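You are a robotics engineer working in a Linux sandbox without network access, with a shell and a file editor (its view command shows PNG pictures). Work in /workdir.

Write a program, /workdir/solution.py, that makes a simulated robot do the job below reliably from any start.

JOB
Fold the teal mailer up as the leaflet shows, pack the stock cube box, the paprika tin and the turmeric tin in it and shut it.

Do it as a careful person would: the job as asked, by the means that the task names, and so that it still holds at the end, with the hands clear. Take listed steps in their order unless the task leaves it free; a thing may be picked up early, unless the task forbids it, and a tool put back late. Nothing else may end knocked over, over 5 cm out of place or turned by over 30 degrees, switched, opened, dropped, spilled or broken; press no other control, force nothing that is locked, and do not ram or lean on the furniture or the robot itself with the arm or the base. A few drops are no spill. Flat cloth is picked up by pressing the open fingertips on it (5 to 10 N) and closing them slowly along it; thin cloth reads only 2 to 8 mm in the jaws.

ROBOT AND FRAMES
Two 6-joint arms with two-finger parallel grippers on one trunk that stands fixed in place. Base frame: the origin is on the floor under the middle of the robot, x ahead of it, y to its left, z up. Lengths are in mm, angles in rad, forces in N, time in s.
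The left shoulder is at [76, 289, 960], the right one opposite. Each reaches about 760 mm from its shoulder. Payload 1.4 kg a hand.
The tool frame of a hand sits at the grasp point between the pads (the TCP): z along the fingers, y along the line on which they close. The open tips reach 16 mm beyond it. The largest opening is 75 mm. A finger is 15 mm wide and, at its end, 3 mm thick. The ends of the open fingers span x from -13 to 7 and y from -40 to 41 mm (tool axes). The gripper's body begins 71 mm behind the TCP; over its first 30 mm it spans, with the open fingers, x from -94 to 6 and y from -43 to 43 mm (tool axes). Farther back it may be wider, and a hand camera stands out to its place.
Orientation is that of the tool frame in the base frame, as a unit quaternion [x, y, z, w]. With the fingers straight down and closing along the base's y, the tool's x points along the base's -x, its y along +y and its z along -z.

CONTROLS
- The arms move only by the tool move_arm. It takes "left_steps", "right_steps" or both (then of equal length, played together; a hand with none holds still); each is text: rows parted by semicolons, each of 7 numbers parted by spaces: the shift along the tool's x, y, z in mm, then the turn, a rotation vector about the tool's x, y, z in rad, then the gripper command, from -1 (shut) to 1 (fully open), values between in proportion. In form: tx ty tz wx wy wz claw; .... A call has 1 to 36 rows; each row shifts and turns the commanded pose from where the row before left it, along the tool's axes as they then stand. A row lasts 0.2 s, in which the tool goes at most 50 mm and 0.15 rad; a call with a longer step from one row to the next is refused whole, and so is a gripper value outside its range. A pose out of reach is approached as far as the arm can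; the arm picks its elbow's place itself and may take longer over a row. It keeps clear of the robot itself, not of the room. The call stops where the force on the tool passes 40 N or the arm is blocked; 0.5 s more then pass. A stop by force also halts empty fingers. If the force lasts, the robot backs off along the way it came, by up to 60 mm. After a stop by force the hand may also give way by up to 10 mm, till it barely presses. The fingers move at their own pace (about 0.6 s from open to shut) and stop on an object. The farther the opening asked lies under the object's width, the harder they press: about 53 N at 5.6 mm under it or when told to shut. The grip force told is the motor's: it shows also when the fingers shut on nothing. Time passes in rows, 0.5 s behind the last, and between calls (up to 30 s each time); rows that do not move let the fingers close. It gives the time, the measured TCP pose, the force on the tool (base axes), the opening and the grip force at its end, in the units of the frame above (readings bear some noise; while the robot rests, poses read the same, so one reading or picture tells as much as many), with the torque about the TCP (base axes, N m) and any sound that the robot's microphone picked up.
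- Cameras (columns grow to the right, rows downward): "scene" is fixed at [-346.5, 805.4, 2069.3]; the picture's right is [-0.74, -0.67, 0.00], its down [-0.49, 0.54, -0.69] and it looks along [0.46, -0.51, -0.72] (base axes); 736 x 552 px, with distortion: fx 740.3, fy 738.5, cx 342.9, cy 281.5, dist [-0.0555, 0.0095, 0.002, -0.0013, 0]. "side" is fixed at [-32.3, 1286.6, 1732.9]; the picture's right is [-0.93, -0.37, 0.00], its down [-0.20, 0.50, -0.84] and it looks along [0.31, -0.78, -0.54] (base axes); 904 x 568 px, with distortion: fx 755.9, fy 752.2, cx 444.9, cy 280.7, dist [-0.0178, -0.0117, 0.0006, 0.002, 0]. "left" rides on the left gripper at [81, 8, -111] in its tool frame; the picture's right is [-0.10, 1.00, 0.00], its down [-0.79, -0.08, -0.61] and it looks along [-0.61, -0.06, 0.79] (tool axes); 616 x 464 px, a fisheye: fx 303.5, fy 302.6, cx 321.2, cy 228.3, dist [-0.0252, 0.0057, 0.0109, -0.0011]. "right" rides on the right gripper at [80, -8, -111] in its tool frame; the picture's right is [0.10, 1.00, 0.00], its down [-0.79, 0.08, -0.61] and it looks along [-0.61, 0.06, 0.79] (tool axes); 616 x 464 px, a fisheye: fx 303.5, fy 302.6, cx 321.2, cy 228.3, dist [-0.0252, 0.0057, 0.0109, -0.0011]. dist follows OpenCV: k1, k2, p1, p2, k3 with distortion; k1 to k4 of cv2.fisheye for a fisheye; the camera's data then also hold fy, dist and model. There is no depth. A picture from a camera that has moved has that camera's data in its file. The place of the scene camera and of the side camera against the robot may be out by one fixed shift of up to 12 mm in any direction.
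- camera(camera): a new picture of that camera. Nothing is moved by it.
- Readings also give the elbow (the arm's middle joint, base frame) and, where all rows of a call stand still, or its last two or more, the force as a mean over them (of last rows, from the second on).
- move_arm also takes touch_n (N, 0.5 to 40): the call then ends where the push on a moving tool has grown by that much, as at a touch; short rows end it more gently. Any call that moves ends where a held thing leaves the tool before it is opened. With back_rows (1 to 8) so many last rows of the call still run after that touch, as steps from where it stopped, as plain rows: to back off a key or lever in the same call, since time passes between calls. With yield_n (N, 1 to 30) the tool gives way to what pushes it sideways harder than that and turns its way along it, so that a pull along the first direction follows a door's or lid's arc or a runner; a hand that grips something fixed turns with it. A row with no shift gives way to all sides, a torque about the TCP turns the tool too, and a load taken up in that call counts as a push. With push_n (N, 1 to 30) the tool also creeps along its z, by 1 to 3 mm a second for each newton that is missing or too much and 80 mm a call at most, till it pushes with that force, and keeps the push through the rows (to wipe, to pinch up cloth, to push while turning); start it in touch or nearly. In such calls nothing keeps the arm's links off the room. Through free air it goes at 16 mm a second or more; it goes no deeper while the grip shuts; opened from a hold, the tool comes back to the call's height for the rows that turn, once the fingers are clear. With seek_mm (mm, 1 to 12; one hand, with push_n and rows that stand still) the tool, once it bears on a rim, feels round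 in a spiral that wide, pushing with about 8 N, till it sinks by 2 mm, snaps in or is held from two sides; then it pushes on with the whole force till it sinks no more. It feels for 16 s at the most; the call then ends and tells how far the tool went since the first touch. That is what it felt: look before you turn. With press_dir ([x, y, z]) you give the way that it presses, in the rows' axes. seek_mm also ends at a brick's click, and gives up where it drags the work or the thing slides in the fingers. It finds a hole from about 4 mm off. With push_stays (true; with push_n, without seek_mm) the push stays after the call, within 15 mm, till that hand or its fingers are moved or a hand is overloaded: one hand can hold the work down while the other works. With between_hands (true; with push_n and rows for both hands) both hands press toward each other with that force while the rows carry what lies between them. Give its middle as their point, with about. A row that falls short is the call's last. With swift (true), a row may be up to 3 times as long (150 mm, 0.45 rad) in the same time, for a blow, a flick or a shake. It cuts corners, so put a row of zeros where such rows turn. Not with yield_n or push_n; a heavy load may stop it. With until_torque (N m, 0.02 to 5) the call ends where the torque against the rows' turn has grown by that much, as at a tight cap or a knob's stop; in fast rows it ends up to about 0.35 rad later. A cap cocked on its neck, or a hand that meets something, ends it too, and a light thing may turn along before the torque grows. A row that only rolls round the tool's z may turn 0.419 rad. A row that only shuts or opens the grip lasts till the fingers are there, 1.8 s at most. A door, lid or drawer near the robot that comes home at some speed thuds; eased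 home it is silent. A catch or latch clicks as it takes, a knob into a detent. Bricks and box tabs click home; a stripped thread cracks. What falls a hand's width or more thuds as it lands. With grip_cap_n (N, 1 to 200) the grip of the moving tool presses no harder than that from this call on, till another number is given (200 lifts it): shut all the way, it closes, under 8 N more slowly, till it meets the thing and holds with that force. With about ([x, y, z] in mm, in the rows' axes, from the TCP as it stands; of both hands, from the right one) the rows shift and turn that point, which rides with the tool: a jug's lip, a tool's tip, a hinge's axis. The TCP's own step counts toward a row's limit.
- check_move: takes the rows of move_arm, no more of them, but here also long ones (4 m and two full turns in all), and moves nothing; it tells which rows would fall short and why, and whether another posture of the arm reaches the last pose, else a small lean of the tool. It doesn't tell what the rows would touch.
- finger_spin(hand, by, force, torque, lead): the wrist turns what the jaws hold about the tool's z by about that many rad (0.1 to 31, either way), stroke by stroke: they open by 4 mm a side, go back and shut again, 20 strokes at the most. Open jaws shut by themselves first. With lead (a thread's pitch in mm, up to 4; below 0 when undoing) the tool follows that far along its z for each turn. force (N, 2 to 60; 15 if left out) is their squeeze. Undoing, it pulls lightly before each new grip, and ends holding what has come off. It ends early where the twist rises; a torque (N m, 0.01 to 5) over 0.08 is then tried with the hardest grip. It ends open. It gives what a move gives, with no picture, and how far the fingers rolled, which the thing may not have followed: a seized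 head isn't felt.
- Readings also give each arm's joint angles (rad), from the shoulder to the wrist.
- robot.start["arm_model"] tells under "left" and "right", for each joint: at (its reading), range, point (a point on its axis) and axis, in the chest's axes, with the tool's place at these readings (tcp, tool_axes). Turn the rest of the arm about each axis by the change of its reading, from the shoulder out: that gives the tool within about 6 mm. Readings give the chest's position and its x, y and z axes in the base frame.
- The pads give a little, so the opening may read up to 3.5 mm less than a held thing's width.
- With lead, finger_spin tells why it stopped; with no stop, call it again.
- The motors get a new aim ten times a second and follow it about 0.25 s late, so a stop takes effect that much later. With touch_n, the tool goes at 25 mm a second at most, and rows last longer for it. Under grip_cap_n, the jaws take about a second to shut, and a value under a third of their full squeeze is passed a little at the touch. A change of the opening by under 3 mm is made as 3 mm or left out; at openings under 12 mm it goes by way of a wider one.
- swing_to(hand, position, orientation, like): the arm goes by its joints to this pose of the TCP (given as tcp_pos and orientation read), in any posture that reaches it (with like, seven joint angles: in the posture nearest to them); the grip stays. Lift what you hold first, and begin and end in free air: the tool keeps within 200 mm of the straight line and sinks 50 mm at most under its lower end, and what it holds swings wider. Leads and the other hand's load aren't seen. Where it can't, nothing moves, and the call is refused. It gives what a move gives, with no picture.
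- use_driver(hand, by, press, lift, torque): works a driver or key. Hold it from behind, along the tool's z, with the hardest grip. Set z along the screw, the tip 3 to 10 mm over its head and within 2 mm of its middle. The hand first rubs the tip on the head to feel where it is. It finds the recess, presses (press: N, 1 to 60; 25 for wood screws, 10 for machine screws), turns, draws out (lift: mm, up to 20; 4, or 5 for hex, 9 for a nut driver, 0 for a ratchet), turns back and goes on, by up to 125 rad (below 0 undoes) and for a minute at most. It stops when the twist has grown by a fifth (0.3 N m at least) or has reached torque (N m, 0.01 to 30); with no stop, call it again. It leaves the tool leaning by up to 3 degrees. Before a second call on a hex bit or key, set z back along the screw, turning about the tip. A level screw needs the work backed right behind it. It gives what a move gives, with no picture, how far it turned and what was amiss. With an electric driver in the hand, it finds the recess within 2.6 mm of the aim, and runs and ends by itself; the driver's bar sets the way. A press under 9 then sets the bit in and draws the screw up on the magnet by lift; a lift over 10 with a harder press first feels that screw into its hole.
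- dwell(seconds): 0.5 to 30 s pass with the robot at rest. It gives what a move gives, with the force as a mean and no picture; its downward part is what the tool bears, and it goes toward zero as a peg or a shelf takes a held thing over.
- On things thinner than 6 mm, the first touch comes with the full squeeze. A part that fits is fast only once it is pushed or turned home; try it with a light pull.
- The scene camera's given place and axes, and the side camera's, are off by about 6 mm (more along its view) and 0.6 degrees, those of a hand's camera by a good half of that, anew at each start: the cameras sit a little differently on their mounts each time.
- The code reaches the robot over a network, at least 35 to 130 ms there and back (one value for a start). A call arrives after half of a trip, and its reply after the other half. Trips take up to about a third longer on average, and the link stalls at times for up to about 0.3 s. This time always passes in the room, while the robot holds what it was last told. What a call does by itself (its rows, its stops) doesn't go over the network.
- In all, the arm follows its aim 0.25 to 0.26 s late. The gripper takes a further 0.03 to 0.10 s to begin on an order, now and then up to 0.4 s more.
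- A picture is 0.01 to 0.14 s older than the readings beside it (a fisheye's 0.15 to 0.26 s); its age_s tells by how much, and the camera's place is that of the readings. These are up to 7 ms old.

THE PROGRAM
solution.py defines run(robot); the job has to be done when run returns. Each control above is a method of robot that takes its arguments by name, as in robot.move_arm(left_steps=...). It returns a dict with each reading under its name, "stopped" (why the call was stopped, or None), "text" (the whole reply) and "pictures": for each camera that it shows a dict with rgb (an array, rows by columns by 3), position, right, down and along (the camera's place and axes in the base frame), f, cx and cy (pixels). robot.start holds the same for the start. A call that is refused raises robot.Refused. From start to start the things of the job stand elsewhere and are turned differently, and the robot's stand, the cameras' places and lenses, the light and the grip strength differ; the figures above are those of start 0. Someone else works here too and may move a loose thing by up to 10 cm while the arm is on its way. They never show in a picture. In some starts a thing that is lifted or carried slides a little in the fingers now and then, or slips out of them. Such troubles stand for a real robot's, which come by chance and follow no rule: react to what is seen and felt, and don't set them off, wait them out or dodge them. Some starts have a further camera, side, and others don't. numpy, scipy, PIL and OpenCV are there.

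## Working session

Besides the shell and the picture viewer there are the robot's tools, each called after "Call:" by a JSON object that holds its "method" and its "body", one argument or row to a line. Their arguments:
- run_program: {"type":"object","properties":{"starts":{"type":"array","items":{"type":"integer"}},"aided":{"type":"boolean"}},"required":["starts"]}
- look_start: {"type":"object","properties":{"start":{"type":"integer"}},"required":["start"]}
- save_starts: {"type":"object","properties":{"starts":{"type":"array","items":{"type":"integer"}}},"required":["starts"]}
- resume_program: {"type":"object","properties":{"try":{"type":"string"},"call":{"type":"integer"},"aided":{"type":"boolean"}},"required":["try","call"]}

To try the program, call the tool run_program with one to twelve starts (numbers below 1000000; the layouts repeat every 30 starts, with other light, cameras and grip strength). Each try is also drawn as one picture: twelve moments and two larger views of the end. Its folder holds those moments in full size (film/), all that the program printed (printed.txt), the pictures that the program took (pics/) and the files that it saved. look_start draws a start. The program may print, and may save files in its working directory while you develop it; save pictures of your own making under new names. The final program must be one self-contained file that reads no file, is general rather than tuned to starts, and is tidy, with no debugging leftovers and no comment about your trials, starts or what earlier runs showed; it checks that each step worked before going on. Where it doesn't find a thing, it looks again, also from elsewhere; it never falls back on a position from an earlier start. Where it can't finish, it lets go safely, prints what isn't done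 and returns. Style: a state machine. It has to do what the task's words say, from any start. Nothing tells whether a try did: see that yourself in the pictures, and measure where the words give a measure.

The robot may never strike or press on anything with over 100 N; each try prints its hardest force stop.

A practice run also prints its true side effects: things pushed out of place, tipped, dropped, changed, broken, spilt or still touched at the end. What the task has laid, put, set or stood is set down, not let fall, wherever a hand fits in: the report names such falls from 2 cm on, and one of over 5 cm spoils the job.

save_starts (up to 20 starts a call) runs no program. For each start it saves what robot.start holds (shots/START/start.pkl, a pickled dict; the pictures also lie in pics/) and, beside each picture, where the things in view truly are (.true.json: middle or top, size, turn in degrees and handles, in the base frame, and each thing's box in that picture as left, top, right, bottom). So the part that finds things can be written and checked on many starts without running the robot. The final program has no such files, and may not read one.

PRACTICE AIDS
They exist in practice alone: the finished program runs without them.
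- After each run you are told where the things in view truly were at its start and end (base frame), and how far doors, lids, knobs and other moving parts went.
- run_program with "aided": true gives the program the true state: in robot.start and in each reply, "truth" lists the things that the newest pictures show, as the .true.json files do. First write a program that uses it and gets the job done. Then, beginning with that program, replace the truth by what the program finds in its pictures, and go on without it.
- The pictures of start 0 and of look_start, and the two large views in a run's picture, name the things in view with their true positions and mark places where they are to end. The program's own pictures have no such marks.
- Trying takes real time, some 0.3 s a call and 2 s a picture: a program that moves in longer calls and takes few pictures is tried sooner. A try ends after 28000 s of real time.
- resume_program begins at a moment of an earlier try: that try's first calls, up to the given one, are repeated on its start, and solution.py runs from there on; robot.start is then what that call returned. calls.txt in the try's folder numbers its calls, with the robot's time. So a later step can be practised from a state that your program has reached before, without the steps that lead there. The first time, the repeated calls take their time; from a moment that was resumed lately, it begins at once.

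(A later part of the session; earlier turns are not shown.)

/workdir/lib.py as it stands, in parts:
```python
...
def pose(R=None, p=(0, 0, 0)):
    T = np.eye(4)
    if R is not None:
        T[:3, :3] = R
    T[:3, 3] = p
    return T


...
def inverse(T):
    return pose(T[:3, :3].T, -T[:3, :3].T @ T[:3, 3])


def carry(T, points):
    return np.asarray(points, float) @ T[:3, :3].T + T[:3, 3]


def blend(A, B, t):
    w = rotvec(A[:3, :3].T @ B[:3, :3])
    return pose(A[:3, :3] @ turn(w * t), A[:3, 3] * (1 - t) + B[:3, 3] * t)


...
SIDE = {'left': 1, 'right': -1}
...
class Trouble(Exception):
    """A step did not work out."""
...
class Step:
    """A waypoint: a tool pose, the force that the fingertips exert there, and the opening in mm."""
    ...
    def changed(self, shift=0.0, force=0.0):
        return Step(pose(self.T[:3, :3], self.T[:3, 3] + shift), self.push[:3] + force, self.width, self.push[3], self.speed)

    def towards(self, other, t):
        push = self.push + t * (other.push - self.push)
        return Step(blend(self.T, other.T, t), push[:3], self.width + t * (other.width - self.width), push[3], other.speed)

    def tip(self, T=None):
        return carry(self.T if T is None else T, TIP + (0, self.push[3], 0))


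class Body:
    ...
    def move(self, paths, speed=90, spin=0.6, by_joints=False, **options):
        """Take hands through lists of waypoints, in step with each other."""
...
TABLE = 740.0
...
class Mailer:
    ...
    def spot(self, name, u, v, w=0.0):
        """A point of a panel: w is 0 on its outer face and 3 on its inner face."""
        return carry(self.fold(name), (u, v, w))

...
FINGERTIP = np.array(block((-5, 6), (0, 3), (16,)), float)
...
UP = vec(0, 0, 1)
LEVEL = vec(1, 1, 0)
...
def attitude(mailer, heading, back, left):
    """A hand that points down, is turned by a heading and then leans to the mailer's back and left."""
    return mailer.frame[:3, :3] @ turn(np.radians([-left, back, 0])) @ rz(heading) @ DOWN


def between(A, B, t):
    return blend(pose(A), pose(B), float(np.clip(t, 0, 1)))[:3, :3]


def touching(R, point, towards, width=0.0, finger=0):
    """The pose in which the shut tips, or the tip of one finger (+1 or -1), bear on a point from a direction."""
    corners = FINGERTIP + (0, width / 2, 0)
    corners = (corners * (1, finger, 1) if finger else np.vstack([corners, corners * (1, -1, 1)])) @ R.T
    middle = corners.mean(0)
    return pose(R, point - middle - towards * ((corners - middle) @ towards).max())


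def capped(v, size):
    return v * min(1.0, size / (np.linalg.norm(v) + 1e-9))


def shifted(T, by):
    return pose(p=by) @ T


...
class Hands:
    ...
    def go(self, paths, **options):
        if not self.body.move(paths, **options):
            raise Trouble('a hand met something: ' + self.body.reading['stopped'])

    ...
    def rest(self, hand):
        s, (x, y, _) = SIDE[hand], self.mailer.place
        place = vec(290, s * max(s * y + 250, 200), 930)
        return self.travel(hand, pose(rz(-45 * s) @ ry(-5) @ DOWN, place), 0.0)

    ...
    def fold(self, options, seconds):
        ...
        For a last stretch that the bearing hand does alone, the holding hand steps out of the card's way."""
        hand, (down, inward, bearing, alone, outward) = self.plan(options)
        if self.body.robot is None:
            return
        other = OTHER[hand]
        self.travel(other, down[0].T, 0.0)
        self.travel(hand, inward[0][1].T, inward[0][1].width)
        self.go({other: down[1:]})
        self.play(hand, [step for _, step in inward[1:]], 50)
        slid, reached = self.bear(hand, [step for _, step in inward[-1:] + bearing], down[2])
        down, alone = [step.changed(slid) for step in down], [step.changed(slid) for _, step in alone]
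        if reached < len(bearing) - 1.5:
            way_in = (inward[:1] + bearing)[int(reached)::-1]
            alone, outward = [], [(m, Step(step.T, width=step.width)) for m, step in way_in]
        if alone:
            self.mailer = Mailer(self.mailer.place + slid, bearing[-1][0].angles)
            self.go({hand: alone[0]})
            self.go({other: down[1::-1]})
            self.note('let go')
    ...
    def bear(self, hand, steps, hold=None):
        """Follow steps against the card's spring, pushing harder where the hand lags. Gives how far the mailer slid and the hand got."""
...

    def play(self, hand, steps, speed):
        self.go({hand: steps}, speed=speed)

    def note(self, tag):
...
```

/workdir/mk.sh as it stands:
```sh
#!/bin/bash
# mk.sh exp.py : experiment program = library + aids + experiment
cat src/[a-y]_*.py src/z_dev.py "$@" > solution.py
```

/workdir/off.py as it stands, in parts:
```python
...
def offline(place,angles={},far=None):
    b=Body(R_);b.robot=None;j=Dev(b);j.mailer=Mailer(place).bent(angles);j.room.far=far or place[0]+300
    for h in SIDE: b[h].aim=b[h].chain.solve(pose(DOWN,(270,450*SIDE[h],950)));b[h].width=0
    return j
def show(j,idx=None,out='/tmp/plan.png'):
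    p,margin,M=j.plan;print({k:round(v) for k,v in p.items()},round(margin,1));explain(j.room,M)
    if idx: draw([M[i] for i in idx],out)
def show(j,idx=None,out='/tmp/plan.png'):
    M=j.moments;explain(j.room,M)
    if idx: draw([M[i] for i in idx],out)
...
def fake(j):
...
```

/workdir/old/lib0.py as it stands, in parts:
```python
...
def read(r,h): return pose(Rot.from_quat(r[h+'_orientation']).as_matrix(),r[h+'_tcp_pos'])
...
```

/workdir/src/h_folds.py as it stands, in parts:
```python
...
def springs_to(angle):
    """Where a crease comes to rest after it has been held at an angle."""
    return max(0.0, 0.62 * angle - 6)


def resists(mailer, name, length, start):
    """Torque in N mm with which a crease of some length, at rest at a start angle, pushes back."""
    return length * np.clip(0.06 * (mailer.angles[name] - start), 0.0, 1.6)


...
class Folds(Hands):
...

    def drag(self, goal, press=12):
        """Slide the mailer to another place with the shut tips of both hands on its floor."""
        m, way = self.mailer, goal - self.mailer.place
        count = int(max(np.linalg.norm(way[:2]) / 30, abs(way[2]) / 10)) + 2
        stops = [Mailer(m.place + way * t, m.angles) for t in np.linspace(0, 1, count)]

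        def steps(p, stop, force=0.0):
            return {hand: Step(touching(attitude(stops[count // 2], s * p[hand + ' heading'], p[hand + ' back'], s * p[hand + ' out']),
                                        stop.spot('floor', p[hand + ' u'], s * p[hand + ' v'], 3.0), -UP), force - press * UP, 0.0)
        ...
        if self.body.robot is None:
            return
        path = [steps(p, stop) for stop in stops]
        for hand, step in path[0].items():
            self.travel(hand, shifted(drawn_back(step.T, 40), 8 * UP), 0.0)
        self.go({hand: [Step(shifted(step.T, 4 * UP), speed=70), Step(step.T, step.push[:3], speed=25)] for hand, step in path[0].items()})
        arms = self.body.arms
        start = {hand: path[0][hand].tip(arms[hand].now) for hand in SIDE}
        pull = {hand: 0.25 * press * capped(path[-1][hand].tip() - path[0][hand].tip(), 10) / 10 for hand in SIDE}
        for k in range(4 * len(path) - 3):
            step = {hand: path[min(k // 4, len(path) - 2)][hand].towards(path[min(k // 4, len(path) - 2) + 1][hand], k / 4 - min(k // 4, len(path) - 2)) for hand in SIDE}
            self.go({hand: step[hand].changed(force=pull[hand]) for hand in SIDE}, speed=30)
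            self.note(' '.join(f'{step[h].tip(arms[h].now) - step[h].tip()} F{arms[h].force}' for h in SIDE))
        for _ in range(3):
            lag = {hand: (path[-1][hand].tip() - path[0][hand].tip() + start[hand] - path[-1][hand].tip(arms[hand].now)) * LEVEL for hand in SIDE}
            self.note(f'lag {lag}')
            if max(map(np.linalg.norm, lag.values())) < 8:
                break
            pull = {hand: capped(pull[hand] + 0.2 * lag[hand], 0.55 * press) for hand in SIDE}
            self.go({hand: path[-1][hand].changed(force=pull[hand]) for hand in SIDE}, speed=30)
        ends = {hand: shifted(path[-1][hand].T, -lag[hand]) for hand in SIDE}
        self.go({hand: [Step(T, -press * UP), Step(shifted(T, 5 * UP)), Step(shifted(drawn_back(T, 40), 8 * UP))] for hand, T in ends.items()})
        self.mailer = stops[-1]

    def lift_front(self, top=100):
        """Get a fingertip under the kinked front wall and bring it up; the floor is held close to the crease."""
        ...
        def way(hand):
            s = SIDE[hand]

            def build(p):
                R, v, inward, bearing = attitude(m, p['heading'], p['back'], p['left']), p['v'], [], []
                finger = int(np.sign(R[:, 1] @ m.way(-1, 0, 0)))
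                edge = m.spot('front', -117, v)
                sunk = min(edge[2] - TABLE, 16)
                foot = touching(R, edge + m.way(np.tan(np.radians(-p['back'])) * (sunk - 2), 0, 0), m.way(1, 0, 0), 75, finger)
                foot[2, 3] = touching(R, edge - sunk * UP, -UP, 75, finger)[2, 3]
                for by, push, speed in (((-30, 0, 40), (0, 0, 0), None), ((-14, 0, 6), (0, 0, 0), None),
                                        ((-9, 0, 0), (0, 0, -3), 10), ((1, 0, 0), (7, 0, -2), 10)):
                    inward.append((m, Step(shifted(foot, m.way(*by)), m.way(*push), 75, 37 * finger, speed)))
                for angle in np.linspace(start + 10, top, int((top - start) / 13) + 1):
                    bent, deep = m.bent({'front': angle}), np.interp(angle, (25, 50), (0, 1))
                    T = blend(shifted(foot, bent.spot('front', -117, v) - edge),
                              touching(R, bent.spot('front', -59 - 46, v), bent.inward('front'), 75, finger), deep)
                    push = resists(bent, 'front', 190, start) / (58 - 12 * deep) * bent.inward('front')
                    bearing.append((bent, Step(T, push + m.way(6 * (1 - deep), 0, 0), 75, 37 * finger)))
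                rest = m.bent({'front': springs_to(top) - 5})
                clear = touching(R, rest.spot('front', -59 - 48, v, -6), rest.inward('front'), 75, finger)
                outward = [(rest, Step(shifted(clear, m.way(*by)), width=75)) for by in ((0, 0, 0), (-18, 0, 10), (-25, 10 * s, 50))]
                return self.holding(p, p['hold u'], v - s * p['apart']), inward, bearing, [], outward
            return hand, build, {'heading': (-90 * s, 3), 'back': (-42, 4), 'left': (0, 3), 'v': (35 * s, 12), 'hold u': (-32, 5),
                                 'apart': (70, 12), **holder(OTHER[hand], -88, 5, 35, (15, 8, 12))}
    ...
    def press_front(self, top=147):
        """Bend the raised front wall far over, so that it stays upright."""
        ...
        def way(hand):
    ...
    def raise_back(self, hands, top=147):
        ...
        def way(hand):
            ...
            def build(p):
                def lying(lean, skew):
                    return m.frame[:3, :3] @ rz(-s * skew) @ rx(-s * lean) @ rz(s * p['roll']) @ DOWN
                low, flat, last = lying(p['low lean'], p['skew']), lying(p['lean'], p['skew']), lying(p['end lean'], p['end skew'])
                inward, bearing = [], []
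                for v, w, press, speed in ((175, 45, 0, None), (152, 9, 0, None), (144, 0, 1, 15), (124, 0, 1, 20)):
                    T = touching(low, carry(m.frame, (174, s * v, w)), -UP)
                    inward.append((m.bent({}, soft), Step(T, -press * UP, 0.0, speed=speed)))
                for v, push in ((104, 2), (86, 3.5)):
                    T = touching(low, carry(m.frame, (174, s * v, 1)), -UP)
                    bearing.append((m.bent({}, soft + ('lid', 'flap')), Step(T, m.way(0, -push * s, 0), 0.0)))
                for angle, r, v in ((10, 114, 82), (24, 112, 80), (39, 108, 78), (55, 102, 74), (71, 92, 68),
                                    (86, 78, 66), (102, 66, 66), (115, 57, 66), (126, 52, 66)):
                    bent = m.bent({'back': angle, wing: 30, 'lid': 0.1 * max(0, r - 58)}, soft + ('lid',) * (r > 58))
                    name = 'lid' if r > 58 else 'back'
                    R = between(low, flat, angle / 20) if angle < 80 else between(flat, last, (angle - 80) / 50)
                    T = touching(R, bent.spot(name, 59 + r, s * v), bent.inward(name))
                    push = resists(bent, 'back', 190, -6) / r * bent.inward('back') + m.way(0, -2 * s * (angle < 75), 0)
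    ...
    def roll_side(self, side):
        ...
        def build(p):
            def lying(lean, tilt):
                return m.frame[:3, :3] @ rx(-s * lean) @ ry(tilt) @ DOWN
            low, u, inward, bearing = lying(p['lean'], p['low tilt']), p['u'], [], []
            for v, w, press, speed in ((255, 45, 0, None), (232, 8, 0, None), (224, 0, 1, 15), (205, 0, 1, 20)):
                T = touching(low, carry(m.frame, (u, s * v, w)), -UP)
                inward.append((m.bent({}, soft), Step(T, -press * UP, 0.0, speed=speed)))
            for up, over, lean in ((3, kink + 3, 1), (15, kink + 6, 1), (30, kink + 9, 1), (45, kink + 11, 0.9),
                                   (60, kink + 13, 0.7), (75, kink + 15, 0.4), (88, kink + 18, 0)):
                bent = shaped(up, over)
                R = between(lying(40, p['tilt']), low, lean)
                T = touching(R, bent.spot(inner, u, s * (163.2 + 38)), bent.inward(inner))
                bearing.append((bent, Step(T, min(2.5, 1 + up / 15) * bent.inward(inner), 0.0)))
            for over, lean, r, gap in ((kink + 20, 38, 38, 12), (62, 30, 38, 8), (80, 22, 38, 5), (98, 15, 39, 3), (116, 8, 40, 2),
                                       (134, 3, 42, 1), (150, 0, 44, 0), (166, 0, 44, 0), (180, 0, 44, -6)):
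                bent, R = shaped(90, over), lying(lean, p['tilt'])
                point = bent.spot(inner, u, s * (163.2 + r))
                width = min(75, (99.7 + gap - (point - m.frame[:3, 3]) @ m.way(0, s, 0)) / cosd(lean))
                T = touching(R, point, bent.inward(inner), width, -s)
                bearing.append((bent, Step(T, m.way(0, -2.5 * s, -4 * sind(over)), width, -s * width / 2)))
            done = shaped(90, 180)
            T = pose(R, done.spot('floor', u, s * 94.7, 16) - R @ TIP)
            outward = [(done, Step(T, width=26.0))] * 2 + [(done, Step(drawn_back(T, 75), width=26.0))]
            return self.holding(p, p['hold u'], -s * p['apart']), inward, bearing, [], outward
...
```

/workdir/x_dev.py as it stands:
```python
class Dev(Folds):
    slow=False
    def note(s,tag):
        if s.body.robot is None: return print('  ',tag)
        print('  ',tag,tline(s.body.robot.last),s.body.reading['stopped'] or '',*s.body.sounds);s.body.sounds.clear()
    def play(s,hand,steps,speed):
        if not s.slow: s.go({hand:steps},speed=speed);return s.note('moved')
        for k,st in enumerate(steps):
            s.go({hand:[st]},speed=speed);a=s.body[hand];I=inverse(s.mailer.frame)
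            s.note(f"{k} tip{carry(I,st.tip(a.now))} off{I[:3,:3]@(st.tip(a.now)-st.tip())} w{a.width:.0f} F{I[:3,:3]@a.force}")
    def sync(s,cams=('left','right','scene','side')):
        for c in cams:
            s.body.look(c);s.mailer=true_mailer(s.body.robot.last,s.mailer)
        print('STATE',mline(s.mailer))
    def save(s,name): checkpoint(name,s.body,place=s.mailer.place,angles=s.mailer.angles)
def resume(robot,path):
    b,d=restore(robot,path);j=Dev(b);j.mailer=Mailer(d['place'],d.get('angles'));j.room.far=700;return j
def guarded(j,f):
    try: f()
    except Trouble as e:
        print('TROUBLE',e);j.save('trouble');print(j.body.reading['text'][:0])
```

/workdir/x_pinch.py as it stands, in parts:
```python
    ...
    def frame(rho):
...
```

Call:
{"method": "resume_program", "body": {
  "try": "049_start11",
  "call": 109,
  "aided": true
}}

```text
start 11: the program ran to its end; ended at 199 s after 22 calls; force stops 0; side effects: none; picture: runs/051_start11/film.png
truly, at the start (base frame, mm): teal mailer middle [364.0, 84.0, 741.0], turned -96.0 degrees; stock cube box middle [683.0, -249.0, 762.0], turned -71.0 degrees; teal mailer inside top [368.0, 84.0, 743.0], turned -96.0 degrees; paprika tin middle [603.0, -277.0, 762.0], turned -71.0 degrees; turmeric tin middle [523.0, -305.0, 762.0], turned -71.0 degrees; teal mailer front wall middle [277.0, 93.0, 741.0], turned to 0.0 degrees (shut 90.0, open 0.0); teal mailer right front ear middle [265.0, -27.0, 741.0], turned to -0.0 degrees (shut 90.0, open 0.0); teal mailer right outer wall middle [351.0, -43.0, 741.0], turned to -0.0 degrees (shut 90.0, open 0.0); teal mailer right wall top middle [347.0, -75.0, 741.0], turned to 0.0 degrees (shut 90.0, open 0.0); teal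 mailer right inner wall middle [344.0, -107.0, 741.0], turned to 0.0 degrees (shut 90.0, open 0.0); teal mailer left front ear middle [290.0, 214.0, 741.0], turned to -0.0 degrees (shut 90.0, open 0.0); teal mailer back wall middle [452.0, 75.0, 741.0], turned to -0.0 degrees (shut 90.0, open 0.0); teal mailer right back ear middle [437.0, -45.0, 741.0], turned to 0.0 degrees (shut 90.0, open 0.0); teal mailer left outer wall middle [377.0, 211.0, 741.0], turned to -0.0 degrees (shut 90.0, open 0.0); teal mailer left wall top middle [381.0, 243.0, 741.0], turned to 0.0 degrees (shut 90.0, open 0.0); teal mailer left back ear middle [463.0, 195.0, 741.0], turned to 0.0 degrees (shut 90.0, open 0.0)
truly, at the end (base frame, mm): teal mailer middle [438.0, 82.0, 741.0], turned -97.0 degrees; stock cube box middle [683.0, -249.0, 762.0], turned -71.0 degrees; teal mailer inside top [442.0, 82.0, 743.0], turned -97.0 degrees; paprika tin middle [603.0, -277.0, 762.0], turned -71.0 degrees; turmeric tin middle [523.0, -305.0, 762.0], turned -71.0 degrees; teal mailer left outer wall middle [454.0, 209.0, 742.0], turned to 0.0 degrees (shut 90.0, open 0.0); teal mailer right outer wall middle [422.0, -44.0, 742.0], turned to 0.0 degrees (shut 90.0, open 0.0); teal mailer left wall top middle [458.0, 241.0, 742.0], turned to 0.0 degrees (shut 90.0, open 0.0); teal mailer left back ear middle [519.0, 194.0, 768.0], turned to -5.5 degrees (shut 90.0, open 0.0); teal mailer left front ear middle [367.0, 213.0, 744.0], turned to 0.0 degrees (shut 90.0, open 0.0); teal mailer right back ear middle [488.0, -46.0, 768.0], turned to -5.5 degrees (shut 90.0, open 0.0); teal mailer right wall top middle [418.0, -76.0, 742.0], turned to -0.0 degrees (shut 90.0, open 0.0); teal mailer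 right front ear middle [337.0, -27.0, 744.0], turned to -0.0 degrees (shut 90.0, open 0.0); teal mailer left lid wing middle [521.0, 179.0, 858.0], turned to 25.3 degrees (shut 90.0, open 0.0); teal mailer right lid wing middle [503.0, -35.0, 856.0], turned to 0.1 degrees (shut 90.0, open 0.0); teal mailer left inner wall middle [462.0, 272.0, 742.0], turned to -0.0 degrees (shut 90.0, open 0.0)
truly, parts that move: teal mailer front wall turns from 90 (shut) to 0 (open) degrees: 0 at the start, 0 to 4.8 on the way, 4.8 at the end; teal mailer right front ear turns from 90 (shut) to 0 (open) degrees: -0 at the start, -0 to -0 on the way, -0 at the end; teal mailer right outer wall turns from 90 (shut) to 0 (open) degrees: -0 at the start, -0 to 0.1 on the way, 0 at the end; teal mailer right wall top turns from 90 (shut) to 0 (open) degrees: 0 at the start, 0 to 0 on the way, -0 at the end; teal mailer right inner wall turns from 90 (shut) to 0 (open) degrees: 0 at the start, 0 to 0 on the way, 0 at the end; teal mailer left front ear turns from 90 (shut) to 0 (open) degrees: -0 at the start, -0 to -0 on the way, 0 at the end; teal mailer back wall turns from 90 (shut) to 0 (open) degrees: -0 at the start, -0 to 84.6 on the way, 79.9 at the end; teal mailer right back ear turns from 90 (shut) to 0 (open) degrees: 0 at the start, -5.5 to 0 on the way, -5.5 at the end
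   plan drag 10.9 left heading=-64 left back=-20 left out=31 left u=6 left v=65 right heading=-69 right back=-18 right out=16 right u=-9 right v=67 M(366,94,741,-10,t0) F=4.8 B=84.6 eLB=-5.5 wL=25.3 
   [-4.8  1.6  0.4] F[-5.6  2.3 12.9] [-3.6 -3.2 -1.9] F[-4.7 -4.7  7.8] M(366,94,741,-10,t0) F=4.8 B=84.5 eLB=-5.5 eRB=-5.5 
   [-7.3  3.4  0.2] F[-7.5  1.6 11.5] [-7.9 -2.8 -1.3] F[-4.5 -1.9  7.2] M(368,94,741,-11,t0) F=4.8 B=84.0 eLB=-5.5 eRB=-5.5 
   [-8.5  0.8  0.4] F[-5.9  1.7 11.2] [-11.2  -2.3  -1.4] F[-4.4 -0.2  7.1] M(372,93,741,-11,t0) F=4.8 B=83.4 eLB=-5.5 eRB=-5.5 
   [-7.6  1.1  0.6] F[-5.7  2.2 10.4] [-12.4  -2.1  -1.4] F[-6.9 -3.7  8.8] M(378,92,741,-11,t0) F=4.8 B=83.1 eLB=-5.5 eRB=-5.5 
   [-7.1  0.4  0.3] F[-5.9  1.5  9.7] [-13.5  -2.5  -1.6] F[-5.9 -3.4  8.1] M(384,90,741,-11,t0) F=4.8 B=82.6 eLB=-5.5 eRB=-5.5 
   [-5.6  1.3  0.4] F[-5.4  1.7 10.6] [-14.1  -2.7  -1.7] F[-6.7 -3.1  8.4] M(390,89,741,-11,t0) F=4.8 B=82.1 eLB=-5.5 eRB=-5.5 
   [-5.1  0.   0.8] F[-5.6  1.9  9.8] [-14.4  -1.7  -1.1] F[-6.1 -1.1  7.8] M(397,88,741,-11,t0) F=4.8 B=81.8 eLB=-5.5 eRB=-5.5 
   [-5.7  0.   0.4] F[-5.2  0.8  9.1] [-16.   -1.9  -2.1] F[-6.4 -2.8  7.8] M(403,87,741,-10,t0) F=4.8 B=81.5 eLB=-5.5 eRB=-5.5 
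   [-4.5  1.2  0.2] F[-5.9  1.8  8.5] [-15.3  -2.   -1.5] F[-7.7 -4.   9.2] M(409,86,741,-10,t0) F=4.8 B=81.2 eLB=-5.5 eRB=-5.5 
   [-4.2  0.3  0.3] F[-5.6  1.5  8. ] [-16.1  -1.4  -1.3] F[-6.5 -2.5  6.6] M(415,85,741,-10,t0) F=4.8 B=80.9 eLB=-5.5 eRB=-5.5 
   [-3.7  1.9 -0.1] F[-7.2  2.1  9.9] [-15.5  -1.4  -1.8] F[-6.6 -2.9  8.9] M(422,84,741,-9,t0) F=4.8 B=80.6 eLB=-5.5 eRB=-5.5 
   [-3.2  2.4  0.3] F[-8.1  0.6 10. ] [-14.9  -1.4  -1.6] F[-7.8 -2.9  8.4] M(428,83,741,-9,t0) F=4.8 B=80.3 eLB=-5.5 eRB=-5.5 
   [-3.6  1.6  0.2] F[-8.2  1.6  8.2] [-16.5  -1.2  -1.9] F[-5.9 -2.1  7.8] M(434,83,741,-8,t0) F=4.8 B=80.1 eLB=-5.5 eRB=-5.5 
   lag {'left': array([-0.6, -0.1,  0. ]), 'right': array([13.4, -0.9,  0. ])} M(434,83,741,-8,t0) F=4.8 B=80.1 eLB=-5.5 eRB=-5.5 
   lag {'left': array([-2.6,  0.3, -0. ]), 'right': array([ 1.4,  1.9, -0. ])} M(438,82,741,-7,t0) F=4.8 B=79.9 eLB=-5.5 eRB=-5.5 
STATE (437.9,82.2,-7.4) F=5 B=80 flap=-1 eLB=-6 eRB=-6 wL=25
CHECKPOINT moved call 131
```

```bash
cd /workdir && python - <<'E'
s=open('src/h_folds.py').read()
a=s.index("        pull = {hand: 0.25");b=s.index("        ends = {hand: shifted(path")
s=s[:a]+'''        pull = {hand: 0.4 * press * capped(path[-1][hand].tip() - path[0][hand].tip(), 10) / 10 for hand in SIDE}
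        for steps in path[1:] + path[-1:] * 2:
            self.go({hand: steps[hand].changed(force=pull[hand]) for hand in SIDE}, speed=45)
            lag = {hand: (steps[hand].tip() - path[0][hand].tip() + start[hand] - steps[hand].tip(arms[hand].now)) * LEVEL for hand in SIDE}
            self.note(f'lag {lag}')
            pull = {hand: capped(pull[hand] + 0.12 * lag[hand], press) for hand in SIDE}
'''+s[b:]
s=s.replace("def drag(self, goal, press=12)","def drag(self, goal, press=5)")
open('src/h_folds.py','w').write(s)
E
cat > e.py <<'E'
def run(robot):
    j=resume(robot,'051_start11/ck_moved.pkl')
    def f():
        for k in range(2):
            j.lift_front();j.sync();j.save(f'lift{k}')
            if j.mailer.angles['front']>40: break
        j.press_front();j.rest('left');j.rest('right');j.sync();j.save('front')
    guarded(j,f)
E
./mk.sh x_dev.py e.py; cat >> x_dev.py <<'E'
E
cat > pr.sh <<'E'
#!/bin/bash
# pr.sh [run] : compact print
d=$(ls -d runs/${1:-*}* | tail -1); sed -e 's/,741,/,/' -e 's/,t0)/)/' -e 's/\.\([0-9]\) / /g' -e 's/  */ /g' $d/printed.txt | cut -c1-${W:-175}
E
```

```text
(no output)
```

Call:
{"method": "resume_program", "body": {
  "try": "051_start11",
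  "call": 131,
  "aided": true
}}

```text
start 11: the program ran to its end; ended at 222 s after 4 calls; force stops 1, the hardest at 40 N; side effects: kit box is still touched; picture: runs/052_start11/film.png
truly, at the start (base frame, mm): teal mailer middle [364.0, 84.0, 741.0], turned -96.0 degrees; stock cube box middle [683.0, -249.0, 762.0], turned -71.0 degrees; teal mailer inside top [368.0, 84.0, 743.0], turned -96.0 degrees; paprika tin middle [603.0, -277.0, 762.0], turned -71.0 degrees; turmeric tin middle [523.0, -305.0, 762.0], turned -71.0 degrees; teal mailer front wall middle [277.0, 93.0, 741.0], turned to 0.0 degrees (shut 90.0, open 0.0); teal mailer right front ear middle [265.0, -27.0, 741.0], turned to -0.0 degrees (shut 90.0, open 0.0); teal mailer right outer wall middle [351.0, -43.0, 741.0], turned to -0.0 degrees (shut 90.0, open 0.0); teal mailer right wall top middle [347.0, -75.0, 741.0], turned to 0.0 degrees (shut 90.0, open 0.0); teal mailer right inner wall middle [344.0, -107.0, 741.0], turned to 0.0 degrees (shut 90.0, open 0.0); teal mailer left front ear middle [290.0, 214.0, 741.0], turned to -0.0 degrees (shut 90.0, open 0.0); teal mailer back wall middle [452.0, 75.0, 741.0], turned to -0.0 degrees (shut 90.0, open 0.0); teal mailer right back ear middle [437.0, -45.0, 741.0], turned to 0.0 degrees (shut 90.0, open 0.0); teal mailer left outer wall middle [377.0, 211.0, 741.0], turned to -0.0 degrees (shut 90.0, open 0.0); teal mailer left wall top middle [381.0, 243.0, 741.0], turned to 0.0 degrees (shut 90.0, open 0.0); teal mailer left back ear middle [463.0, 195.0, 741.0], turned to 0.0 degrees (shut 90.0, open 0.0)
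truly, at the end (base frame, mm): teal mailer middle [438.0, 83.0, 741.0], turned -97.0 degrees; stock cube box middle [683.0, -249.0, 762.0], turned -71.0 degrees; teal mailer inside top [442.0, 82.0, 743.0], turned -97.0 degrees; paprika tin middle [603.0, -277.0, 762.0], turned -71.0 degrees; turmeric tin middle [523.0, -305.0, 762.0], turned -71.0 degrees; teal mailer front wall middle [351.0, 94.0, 744.0], turned to 4.8 degrees (shut 90.0, open 0.0); teal mailer right outer wall middle [422.0, -44.0, 742.0], turned to 0.0 degrees (shut 90.0, open 0.0); teal mailer left front ear middle [368.0, 214.0, 744.0], turned to 0.0 degrees (shut 90.0, open 0.0); teal mailer back wall middle [502.0, 75.0, 770.0], turned to 79.9 degrees (shut 90.0, open 0.0); teal mailer right front ear middle [337.0, -26.0, 744.0], turned to -0.0 degrees (shut 90.0, open 0.0); teal mailer right back ear middle [488.0, -46.0, 768.0], turned to -5.5 degrees (shut 90.0, open 0.0); teal mailer right wall top middle [418.0, -76.0, 742.0], turned to -0.0 degrees (shut 90.0, open 0.0); teal mailer left outer wall middle [454.0, 209.0, 742.0], turned to 0.0 degrees (shut 90.0, open 0.0); teal mailer lid middle [516.0, 73.0, 855.0], turned to 0.5 degrees (shut 90.0, open 0.0); teal mailer right inner wall middle [414.0, -107.0, 742.0], turned to 0.0 degrees (shut 90.0, open 0.0); teal mailer right lid wing middle [503.0, -35.0, 856.0], turned to 0.1 degrees (shut 90.0, open 0.0)
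truly, parts that move: teal mailer front wall turns from 90 (shut) to 0 (open) degrees: 0 at the start, 0 to 4.8 on the way, 4.8 at the end; teal mailer right front ear turns from 90 (shut) to 0 (open) degrees: -0 at the start, -0 to -0 on the way, -0 at the end; teal mailer right outer wall turns from 90 (shut) to 0 (open) degrees: -0 at the start, -0 to 0.1 on the way, 0 at the end; teal mailer right wall top turns from 90 (shut) to 0 (open) degrees: 0 at the start, 0 to 0 on the way, -0 at the end; teal mailer right inner wall turns from 90 (shut) to 0 (open) degrees: 0 at the start, 0 to 0 on the way, 0 at the end; teal mailer left front ear turns from 90 (shut) to 0 (open) degrees: -0 at the start, -0 to -0 on the way, 0 at the end; teal mailer back wall turns from 90 (shut) to 0 (open) degrees: -0 at the start, -0 to 84.6 on the way, 79.9 at the end; teal mailer right back ear turns from 90 (shut) to 0 (open) degrees: 0 at the start, -5.5 to 0 on the way, -5.5 at the end
   plan left 3.6 heading=-89 back=-43 left=1 v=46 hold u=-29 apart=78 hold heading=85 hold back=8 hold left=-36 M(438,82,741,-7,t0) eLB=-5.5 eRB=-5.5 wL=25.3 
TROUBLE a hand met something: stopped in row 16 (left hand): the force on the tool passed its limit at 40 N (the readings are from after the stop); the commanded pose is now the measured one
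CHECKPOINT trouble call 135
```

```bash
cd /workdir && cat > e.py <<'E'
def run(robot):
    j=resume(robot,'051_start11/ck_moved.pkl')
    def play(hand,steps,speed):
        j.go({hand:steps[:-1]},speed=speed);a=j.body[hand];I=inverse(j.mailer.frame)
        for t in np.linspace(0,1,8):
            st=steps[-2].towards(steps[-1],t);ok=j.body.move({hand:st})
            j.note(f"{t:.1f} tip{carry(I,st.tip(a.now))} off{I[:3,:3]@(st.tip(a.now)-st.tip())} w{a.width:.0f} F{I[:3,:3]@a.force}")
            if not ok: print(j.body.reading['text'][:900]);raise Trouble('x')
    j.play=play
    def f():
        for k in range(2):
            j.lift_front();j.sync();j.save(f'lift{k}')
            if j.mailer.angles['front']>40: break
        del j.play
        j.press_front();j.rest('left');j.rest('right');j.sync();j.save('front')
    guarded(j,f)
E
./mk.sh x_dev.py e.py
```

```text
(no output)
```

Call:
{"method": "resume_program", "body": {
  "try": "051_start11",
  "call": 131,
  "aided": true
}}

```text
start 11: the program ran to its end; ended at 225 s after 9 calls; force stops 1, the hardest at 40 N; side effects: kit box is still touched; picture: runs/053_start11/film.png
truly, at the start (base frame, mm): teal mailer middle [364.0, 84.0, 741.0], turned -96.0 degrees; stock cube box middle [683.0, -249.0, 762.0], turned -71.0 degrees; teal mailer inside top [368.0, 84.0, 743.0], turned -96.0 degrees; paprika tin middle [603.0, -277.0, 762.0], turned -71.0 degrees; turmeric tin middle [523.0, -305.0, 762.0], turned -71.0 degrees; teal mailer front wall middle [277.0, 93.0, 741.0], turned to 0.0 degrees (shut 90.0, open 0.0); teal mailer right front ear middle [265.0, -27.0, 741.0], turned to -0.0 degrees (shut 90.0, open 0.0); teal mailer right outer wall middle [351.0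, -43.0, 741.0], turned to -0.0 degrees (shut 90.0, open 0.0); teal mailer right wall top middle [347.0, -75.0, 741.0], turned to 0.0 degrees (shut 90.0, open 0.0); teal mailer right inner wall middle [344.0, -107.0, 741.0], turned to 0.0 degrees (shut 90.0, open 0.0); teal mailer left front ear middle [290.0, 214.0, 741.0], turned to -0.0 degrees (shut 90.0, open 0.0); teal mailer back wall middle [452.0, 75.0, 741.0], turned to -0.0 degrees (shut 90.0, open 0.0); teal mailer right back ear middle [437.0, -45.0, 741.0], turned to 0.0 degrees (shut 90.0, open 0.0); teal mailer left outer wall middle [377.0, 211.0, 741.0], turned to -0.0 degrees (shut 90.0, open 0.0); teal mailer left wall top middle [381.0, 243.0, 741.0], turned to 0.0 degrees (shut 90.0, open 0.0); teal mailer left back ear middle [463.0, 195.0, 741.0], turned to 0.0 degrees (shut 90.0, open 0.0)
truly, at the end (base frame, mm): teal mailer middle [438.0, 83.0, 741.0], turned -97.0 degrees; stock cube box middle [683.0, -249.0, 762.0], turned -71.0 degrees; teal mailer inside top [442.0, 82.0, 743.0], turned -97.0 degrees; paprika tin middle [603.0, -277.0, 762.0], turned -71.0 degrees; turmeric tin middle [523.0, -305.0, 762.0], turned -71.0 degrees; teal mailer front wall middle [351.0, 94.0, 744.0], turned to 4.8 degrees (shut 90.0, open 0.0); teal mailer right outer wall middle [422.0, -44.0, 742.0], turned to 0.0 degrees (shut 90.0, open 0.0); teal mailer left front ear middle [368.0, 214.0, 744.0], turned to 0.0 degrees (shut 90.0, open 0.0); teal mailer right front ear middle [337.0, -26.0, 744.0], turned to -0.0 degrees (shut 90.0, open 0.0); teal mailer back wall middle [502.0, 75.0, 770.0], turned to 79.9 degrees (shut 90.0, open 0.0); teal mailer right wall top middle [418.0, -76.0, 742.0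], turned to -0.0 degrees (shut 90.0, open 0.0); teal mailer right back ear middle [488.0, -45.0, 768.0], turned to -5.5 degrees (shut 90.0, open 0.0); teal mailer left outer wall middle [454.0, 209.0, 742.0], turned to 0.0 degrees (shut 90.0, open 0.0); teal mailer right inner wall middle [414.0, -107.0, 742.0], turned to 0.0 degrees (shut 90.0, open 0.0); teal mailer lid middle [516.0, 73.0, 855.0], turned to 0.5 degrees (shut 90.0, open 0.0); teal mailer right lid wing middle [503.0, -35.0, 856.0], turned to 0.1 degrees (shut 90.0, open 0.0)
truly, parts that move: teal mailer front wall turns from 90 (shut) to 0 (open) degrees: 0 at the start, 0 to 4.8 on the way, 4.8 at the end; teal mailer right front ear turns from 90 (shut) to 0 (open) degrees: -0 at the start, -0 to -0 on the way, -0 at the end; teal mailer right outer wall turns from 90 (shut) to 0 (open) degrees: -0 at the start, -0 to -0 on the way, 0 at the end; teal mailer right wall top turns from 90 (shut) to 0 (open) degrees: 0 at the start, 0 to 0 on the way, -0 at the end; teal mailer right inner wall turns from 90 (shut) to 0 (open) degrees: 0 at the start, 0 to 0 on the way, 0 at the end; teal mailer left front ear turns from 90 (shut) to 0 (open) degrees: -0 at the start, -0 to -0 on the way, 0 at the end; teal mailer back wall turns from 90 (shut) to 0 (open) degrees: -0 at the start, -0 to 79.9 on the way, 79.9 at the end; teal mailer right back ear turns from 90 (shut) to 0 (open) degrees: 0 at the start, -5.5 to 0 on the way, -5.5 at the end
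   plan left 3.6 heading=-89 back=-43 left=1 v=46 hold u=-29 apart=78 hold heading=85 hold back=8 hold left=-36 M(438,82,741,-7,t0) eLB=-5.5 eRB=-5.5 wL=25.3 
   0.0 tip[-129.1   47.5    3.9] off[-6.2  1.5  1.3] w75 F[-8.9 -0.7 16.5] M(438,82,741,-7,t0) F=4.8 B=79.9 eRB=-5.5 
   0.1 tip[-128.9   47.5    3.9] off[-7.4  1.4  1.3] w75 F[-10.9  -0.6  19.1] M(438,82,741,-7,t0) F=4.8 B=79.9 eRB=-5.5 
   0.3 tip[-128.7   47.7    3.8] off[-8.7  1.7  1.2] w75 F[-13.4  -1.9  14.8] M(438,82,741,-7,t0) F=4.8 B=79.9 eRB=-5.5 
   0.4 tip[-128.8   48.4    3.6] off[-10.2   2.3   1. ] w75 F[-16.1  -0.2  16.5] M(438,82,741,-7,t0) F=4.8 B=79.9 eRB=-5.5 
   0.6 tip[-127.3   47.7    4.8] off[-10.1   1.7   2.3] w75 F[-0.8  0.1  1.3] M(438,83,741,-7,t0) F=4.8 B=79.9 eRB=-5.5 stopped in row 2 (left hand): the force on the tool passed its limit at 40 N (the readings are from after the stop); the commanded pose is now the measured one
time_s: 224.8
left_tcp_pos: [332.7, 139.0, 781.3]
left_orientation: [0.669, 0.646, 0.23, 0.287]
left_ft_force: [-0.8, 0.2, 1.3]
left_ft_torque: [0.04, 0.02, 0.04]
left_gripper_width: 75.0
left_grasp_force: 0.0
left_joint angles: [0.88, 0.391, 0.0, 2.649, -0.499, 2.056, -0.881]
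left_elbow: [136.8, 206.9, 1204.0]
right_tcp_pos: [407.3, 46.0, 761.0]
right_orientation: [-0.6, 0.736, 0.26, 0.178]
right_ft_force: [0.4, -0.2, 0.4]
right_ft_torque: [0.08, 0.0, 0.01]
right_gripper_width: 0.0
right_grasp_force: 40.2
right_joint angles: [0.656, 0.881, 0.0, 1.518, 0.358, 1.045, -0.606]
right_elbow: [237.2, -163.2, 1128.1]
left joints allow a turn about the tool's z of: [1.047, -3.142]
chest position: [-0.1, -0.0, 960.1]
chest axes: [[1.0, 0.0, 0.0], [0.0, 1.0, 0.0], [0.0, 0.0, 1.0]]
stops so far: 1, the hardest at 40 N
stopped in row 2 (left hand): the force on the tool passed its limit at 40 N (the
TROUBLE x
CHECKPOINT trouble call 140
```

```bash
cd /workdir && python - <<'E'
s=open('src/g_hands.py').read()
s=s.replace("""        self.play(hand, [step for _, step in inward[1:]], 50)
        slid, reached = self.bear(hand, [step for _, step in inward[-1:] + bearing], down[2])
""","""        table = self.enter(hand, [step for _, step in inward[1:]])
        slid, reached = self.bear(hand, [step.changed(table) for _, step in inward[-1:] + bearing], down[2])
""")
s=s.replace("""    def play(self, hand, steps, speed):
        self.go({hand: steps}, speed=speed)
""","""    def enter(self, hand, steps):
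        \"\"\"Go in. A step that dips under the table's top feels its height; the steps after it skim over that.\"\"\"
        arm, table, trim = self.body[hand], None, 0.0
        for step in steps:
            depth = TABLE - lowest(step.T, step.width)
            self.go({hand: step.changed(((table or 0.0) + trim) * UP)}, speed=50)
            height = lowest(arm.now, step.width) - TABLE
            self.note(f'enter h{height:.1f} want{-depth:.1f} table {table} off{self.mailer.frame[:3, :3].T @ (step.tip(arm.now) - step.tip())} F{self.mailer.frame[:3, :3].T @ arm.force}')
            if depth > 1:
                table = height
            elif table is not None:
                trim = np.clip(trim - 0.7 * (height - table + depth), -2, 2)
        return (table or 0.0) * UP
""")
s=s.replace("""def capped(""","""def lowest(T, width):
    \"\"\"The height of the lowest corner of the fingertips.\"\"\"
    corners = FINGERTIP + (0, width / 2, 0)
    return carry(T, np.vstack([corners, corners * (1, -1, 1)]))[:, 2].min()


def capped(""")
open('src/g_hands.py','w').write(s)
s=open('src/h_folds.py').read()
a=s.index("                R, v, inward, bearing = attitude(m, p['heading'], p['back'], p['left']), p['v'], [], []");b=s.index("                rest = m.bent({'front': springs_to(top) - 5})")
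s=s[:a]+'''                first, R = (attitude(m, p['heading'], back, p['left']) for back in (p['first back'], p['back']))
                v, finger, inward, bearing = p['v'], int(np.sign(R[:, 1] @ m.way(-1, 0, 0))), [], []
                edge = m.spot('front', -117, v)
                sunk = np.clip(edge[2] - TABLE - 2, 3, 14)

                def under(R, edge):
                    """The finger's pad against the wall's edge, with its tip lower than that."""
                    return pose(R, edge - R @ (0, finger * 37.5, 16 - (sunk - 3 * abs(R[2, 1])) / -R[2, 2]))
                foot = under(first, edge)
                foot[2, 3] += max(edge[2] - sunk, TABLE + 1.5) - lowest(foot, 75)
                for by, push, speed in (((-30, 0, 40), 0, None), ((-12, 0, 5), 0, None), ((-12, 0, -4.5 * (sunk < 14)), 0, 12), ((-12, 0, 0.5), 0, 20),
                                        ((-6, 0, 0), 0, 20), ((-1, 0, 0), 0, 20), ((3, 0, 0), 1, 20), ((3, 0, 0), 7, 20)):
                    inward.append((m, Step(shifted(foot, m.way(*by)), m.way(push, 0, 0), 75, 37 * finger, speed)))
                for angle in np.linspace(start + 10, top, int((top - start) / 13) + 1):
                    bent, deep = m.bent({'front': angle}), np.interp(angle, (30, 55), (0, 1))
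                    T = blend(under(between(first, R, (angle - start) / 20), bent.spot('front', -117, v)),
                              touching(R, bent.spot('front', -59 - 46, v), bent.inward('front'), 75, finger), deep)
                    push = resists(bent, 'front', 190, start) / (58 - 12 * deep) * bent.inward('front')
                    bearing.append((bent, Step(T, push + m.way(7 * (1 - deep), 0, 0), 75, 37 * finger)))
'''+s[b:]
s=s.replace("{'heading': (-90 * s, 3), 'back': (-42, 4), 'left': (0, 3), 'v': (35 * s, 12)","{'heading': (-90 * s, 3), 'first back': (-32, 3), 'back': (-42, 4), 'left': (0, 2), 'v': (35 * s, 12)")
s=s.replace("""((175, 45, 0, None), (152, 9, 0, None), (144, 0, 1, 15), (124, 0, 1, 20)):
                    T = touching(low, carry(m.frame, (174, s * v, w)), -UP)
                    inward.append((m.bent({}, soft), Step(T, -press * UP, 0.0, speed=speed)))""","""((175, 45, None), (148, 7, None), (148, -3, 12), (146, 2, 20), (135, 2, 25), (124, 2, 25)):
                    T = touching(low, carry(m.frame, (174, s * v, w)), -UP)
                    inward.append((m.bent({}, soft), Step(T, width=0.0, speed=speed)))""")
s=s.replace("for v, w, press, speed in ((175","for v, w, speed in ((175").replace("(174, s * v, 1)), -UP)","(174, s * v, 2.5)), -UP)")
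s=s.replace("""for v, w, press, speed in ((255, 45, 0, None), (232, 8, 0, None), (224, 0, 1, 15), (205, 0, 1, 20)):""","""for v, w, speed in ((255, 45, None), (230, 7, None), (230, -3, 12), (228, 2, 20), (217, 2, 25), (205, 2, 25)):""")
s=s.replace("inward.append((m.bent({}, soft), Step(T, -press * UP, 0.0, speed=speed)))","inward.append((m.bent({}, soft), Step(T, width=0.0, speed=speed)))")
open('src/h_folds.py','w').write(s)
E
cat > e.py <<'E'
def run(robot):
    j=resume(robot,'051_start11/ck_moved.pkl')
    def f():
        for k in range(2):
            j.lift_front();j.sync();j.save(f'lift{k}')
            if j.mailer.angles['front']>40: break
        j.press_front();j.rest('left');j.rest('right');j.sync();j.save('front')
    guarded(j,f)
E
./mk.sh x_dev.py e.py; cat src/[a-y]_*.py > lib.py; cat > /tmp/t.py <<'E'
exec(open('off.py').read())
A={'back':80,'left wing':26,'left back ear':-10,'right back ear':-10}
j=fake(offline((438,82,-7),{**A,'front':4.8},700));j.lift_front();show(j)
for m,st in j.moments: s=st['left'];print(round(m.angles['front']),carry(inverse(m.frame),s.tip()),round(lowest(s.T,75)-740,1))
E
time python /tmp/t.py
```

```text
   plan left 5.6 heading=-90 first back=-32 back=-47 left=2 v=26 hold u=-26 apart=81 hold heading=77 hold back=7 hold left=-43
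   15 r:card=6 arms=6
5 [-145.6   25.8   43.9] 41.9
5 [-127.6   25.8    8.9] 6.9
5 [-127.6   25.8   -0.6] -2.6
5 [-127.6   25.8    4.4] 2.4
5 [-121.6   25.8    3.9] 1.9
5 [-116.6   25.8    3.9] 1.9
5 [-112.6   25.8    3.9] 1.9
5 [-112.6   25.8    3.9] 1.9
15 [-114.2   25.8   14.1] 11.7
27 [-110.2   25.8   26. ] 23.3
39 [-100.6   25.6   34. ] 31.2
51 [-89.7  25.4  38.2] 35.5
63 [-80.8  25.3  42.8] 40.1
76 [-71.7  25.3  46.9] 44.1
88 [-62.   25.3  48.8] 46.1
100 [-52.   25.3  48.7] 46.0
51 [-69.5  26.   61.5] 31.8
51 [-87.5  26.   71.5] 41.8
51 [-94.5  36.  111.5] 81.8
real	0m14.706s
user	0m14.700s
sys	0m0.096s
```

```bash
cd /workdir && sed -i 's/sunk = np.clip(edge\[2\] - TABLE - 2, 3, 14)/sunk = np.clip(edge[2] - TABLE - 1, 4, 14)/; s/max(edge\[2\] - sunk, TABLE + 1.5)/max(edge[2] - sunk, TABLE + 1)/' src/h_folds.py && ./mk.sh x_dev.py e.py
```

```text
(no output)
```

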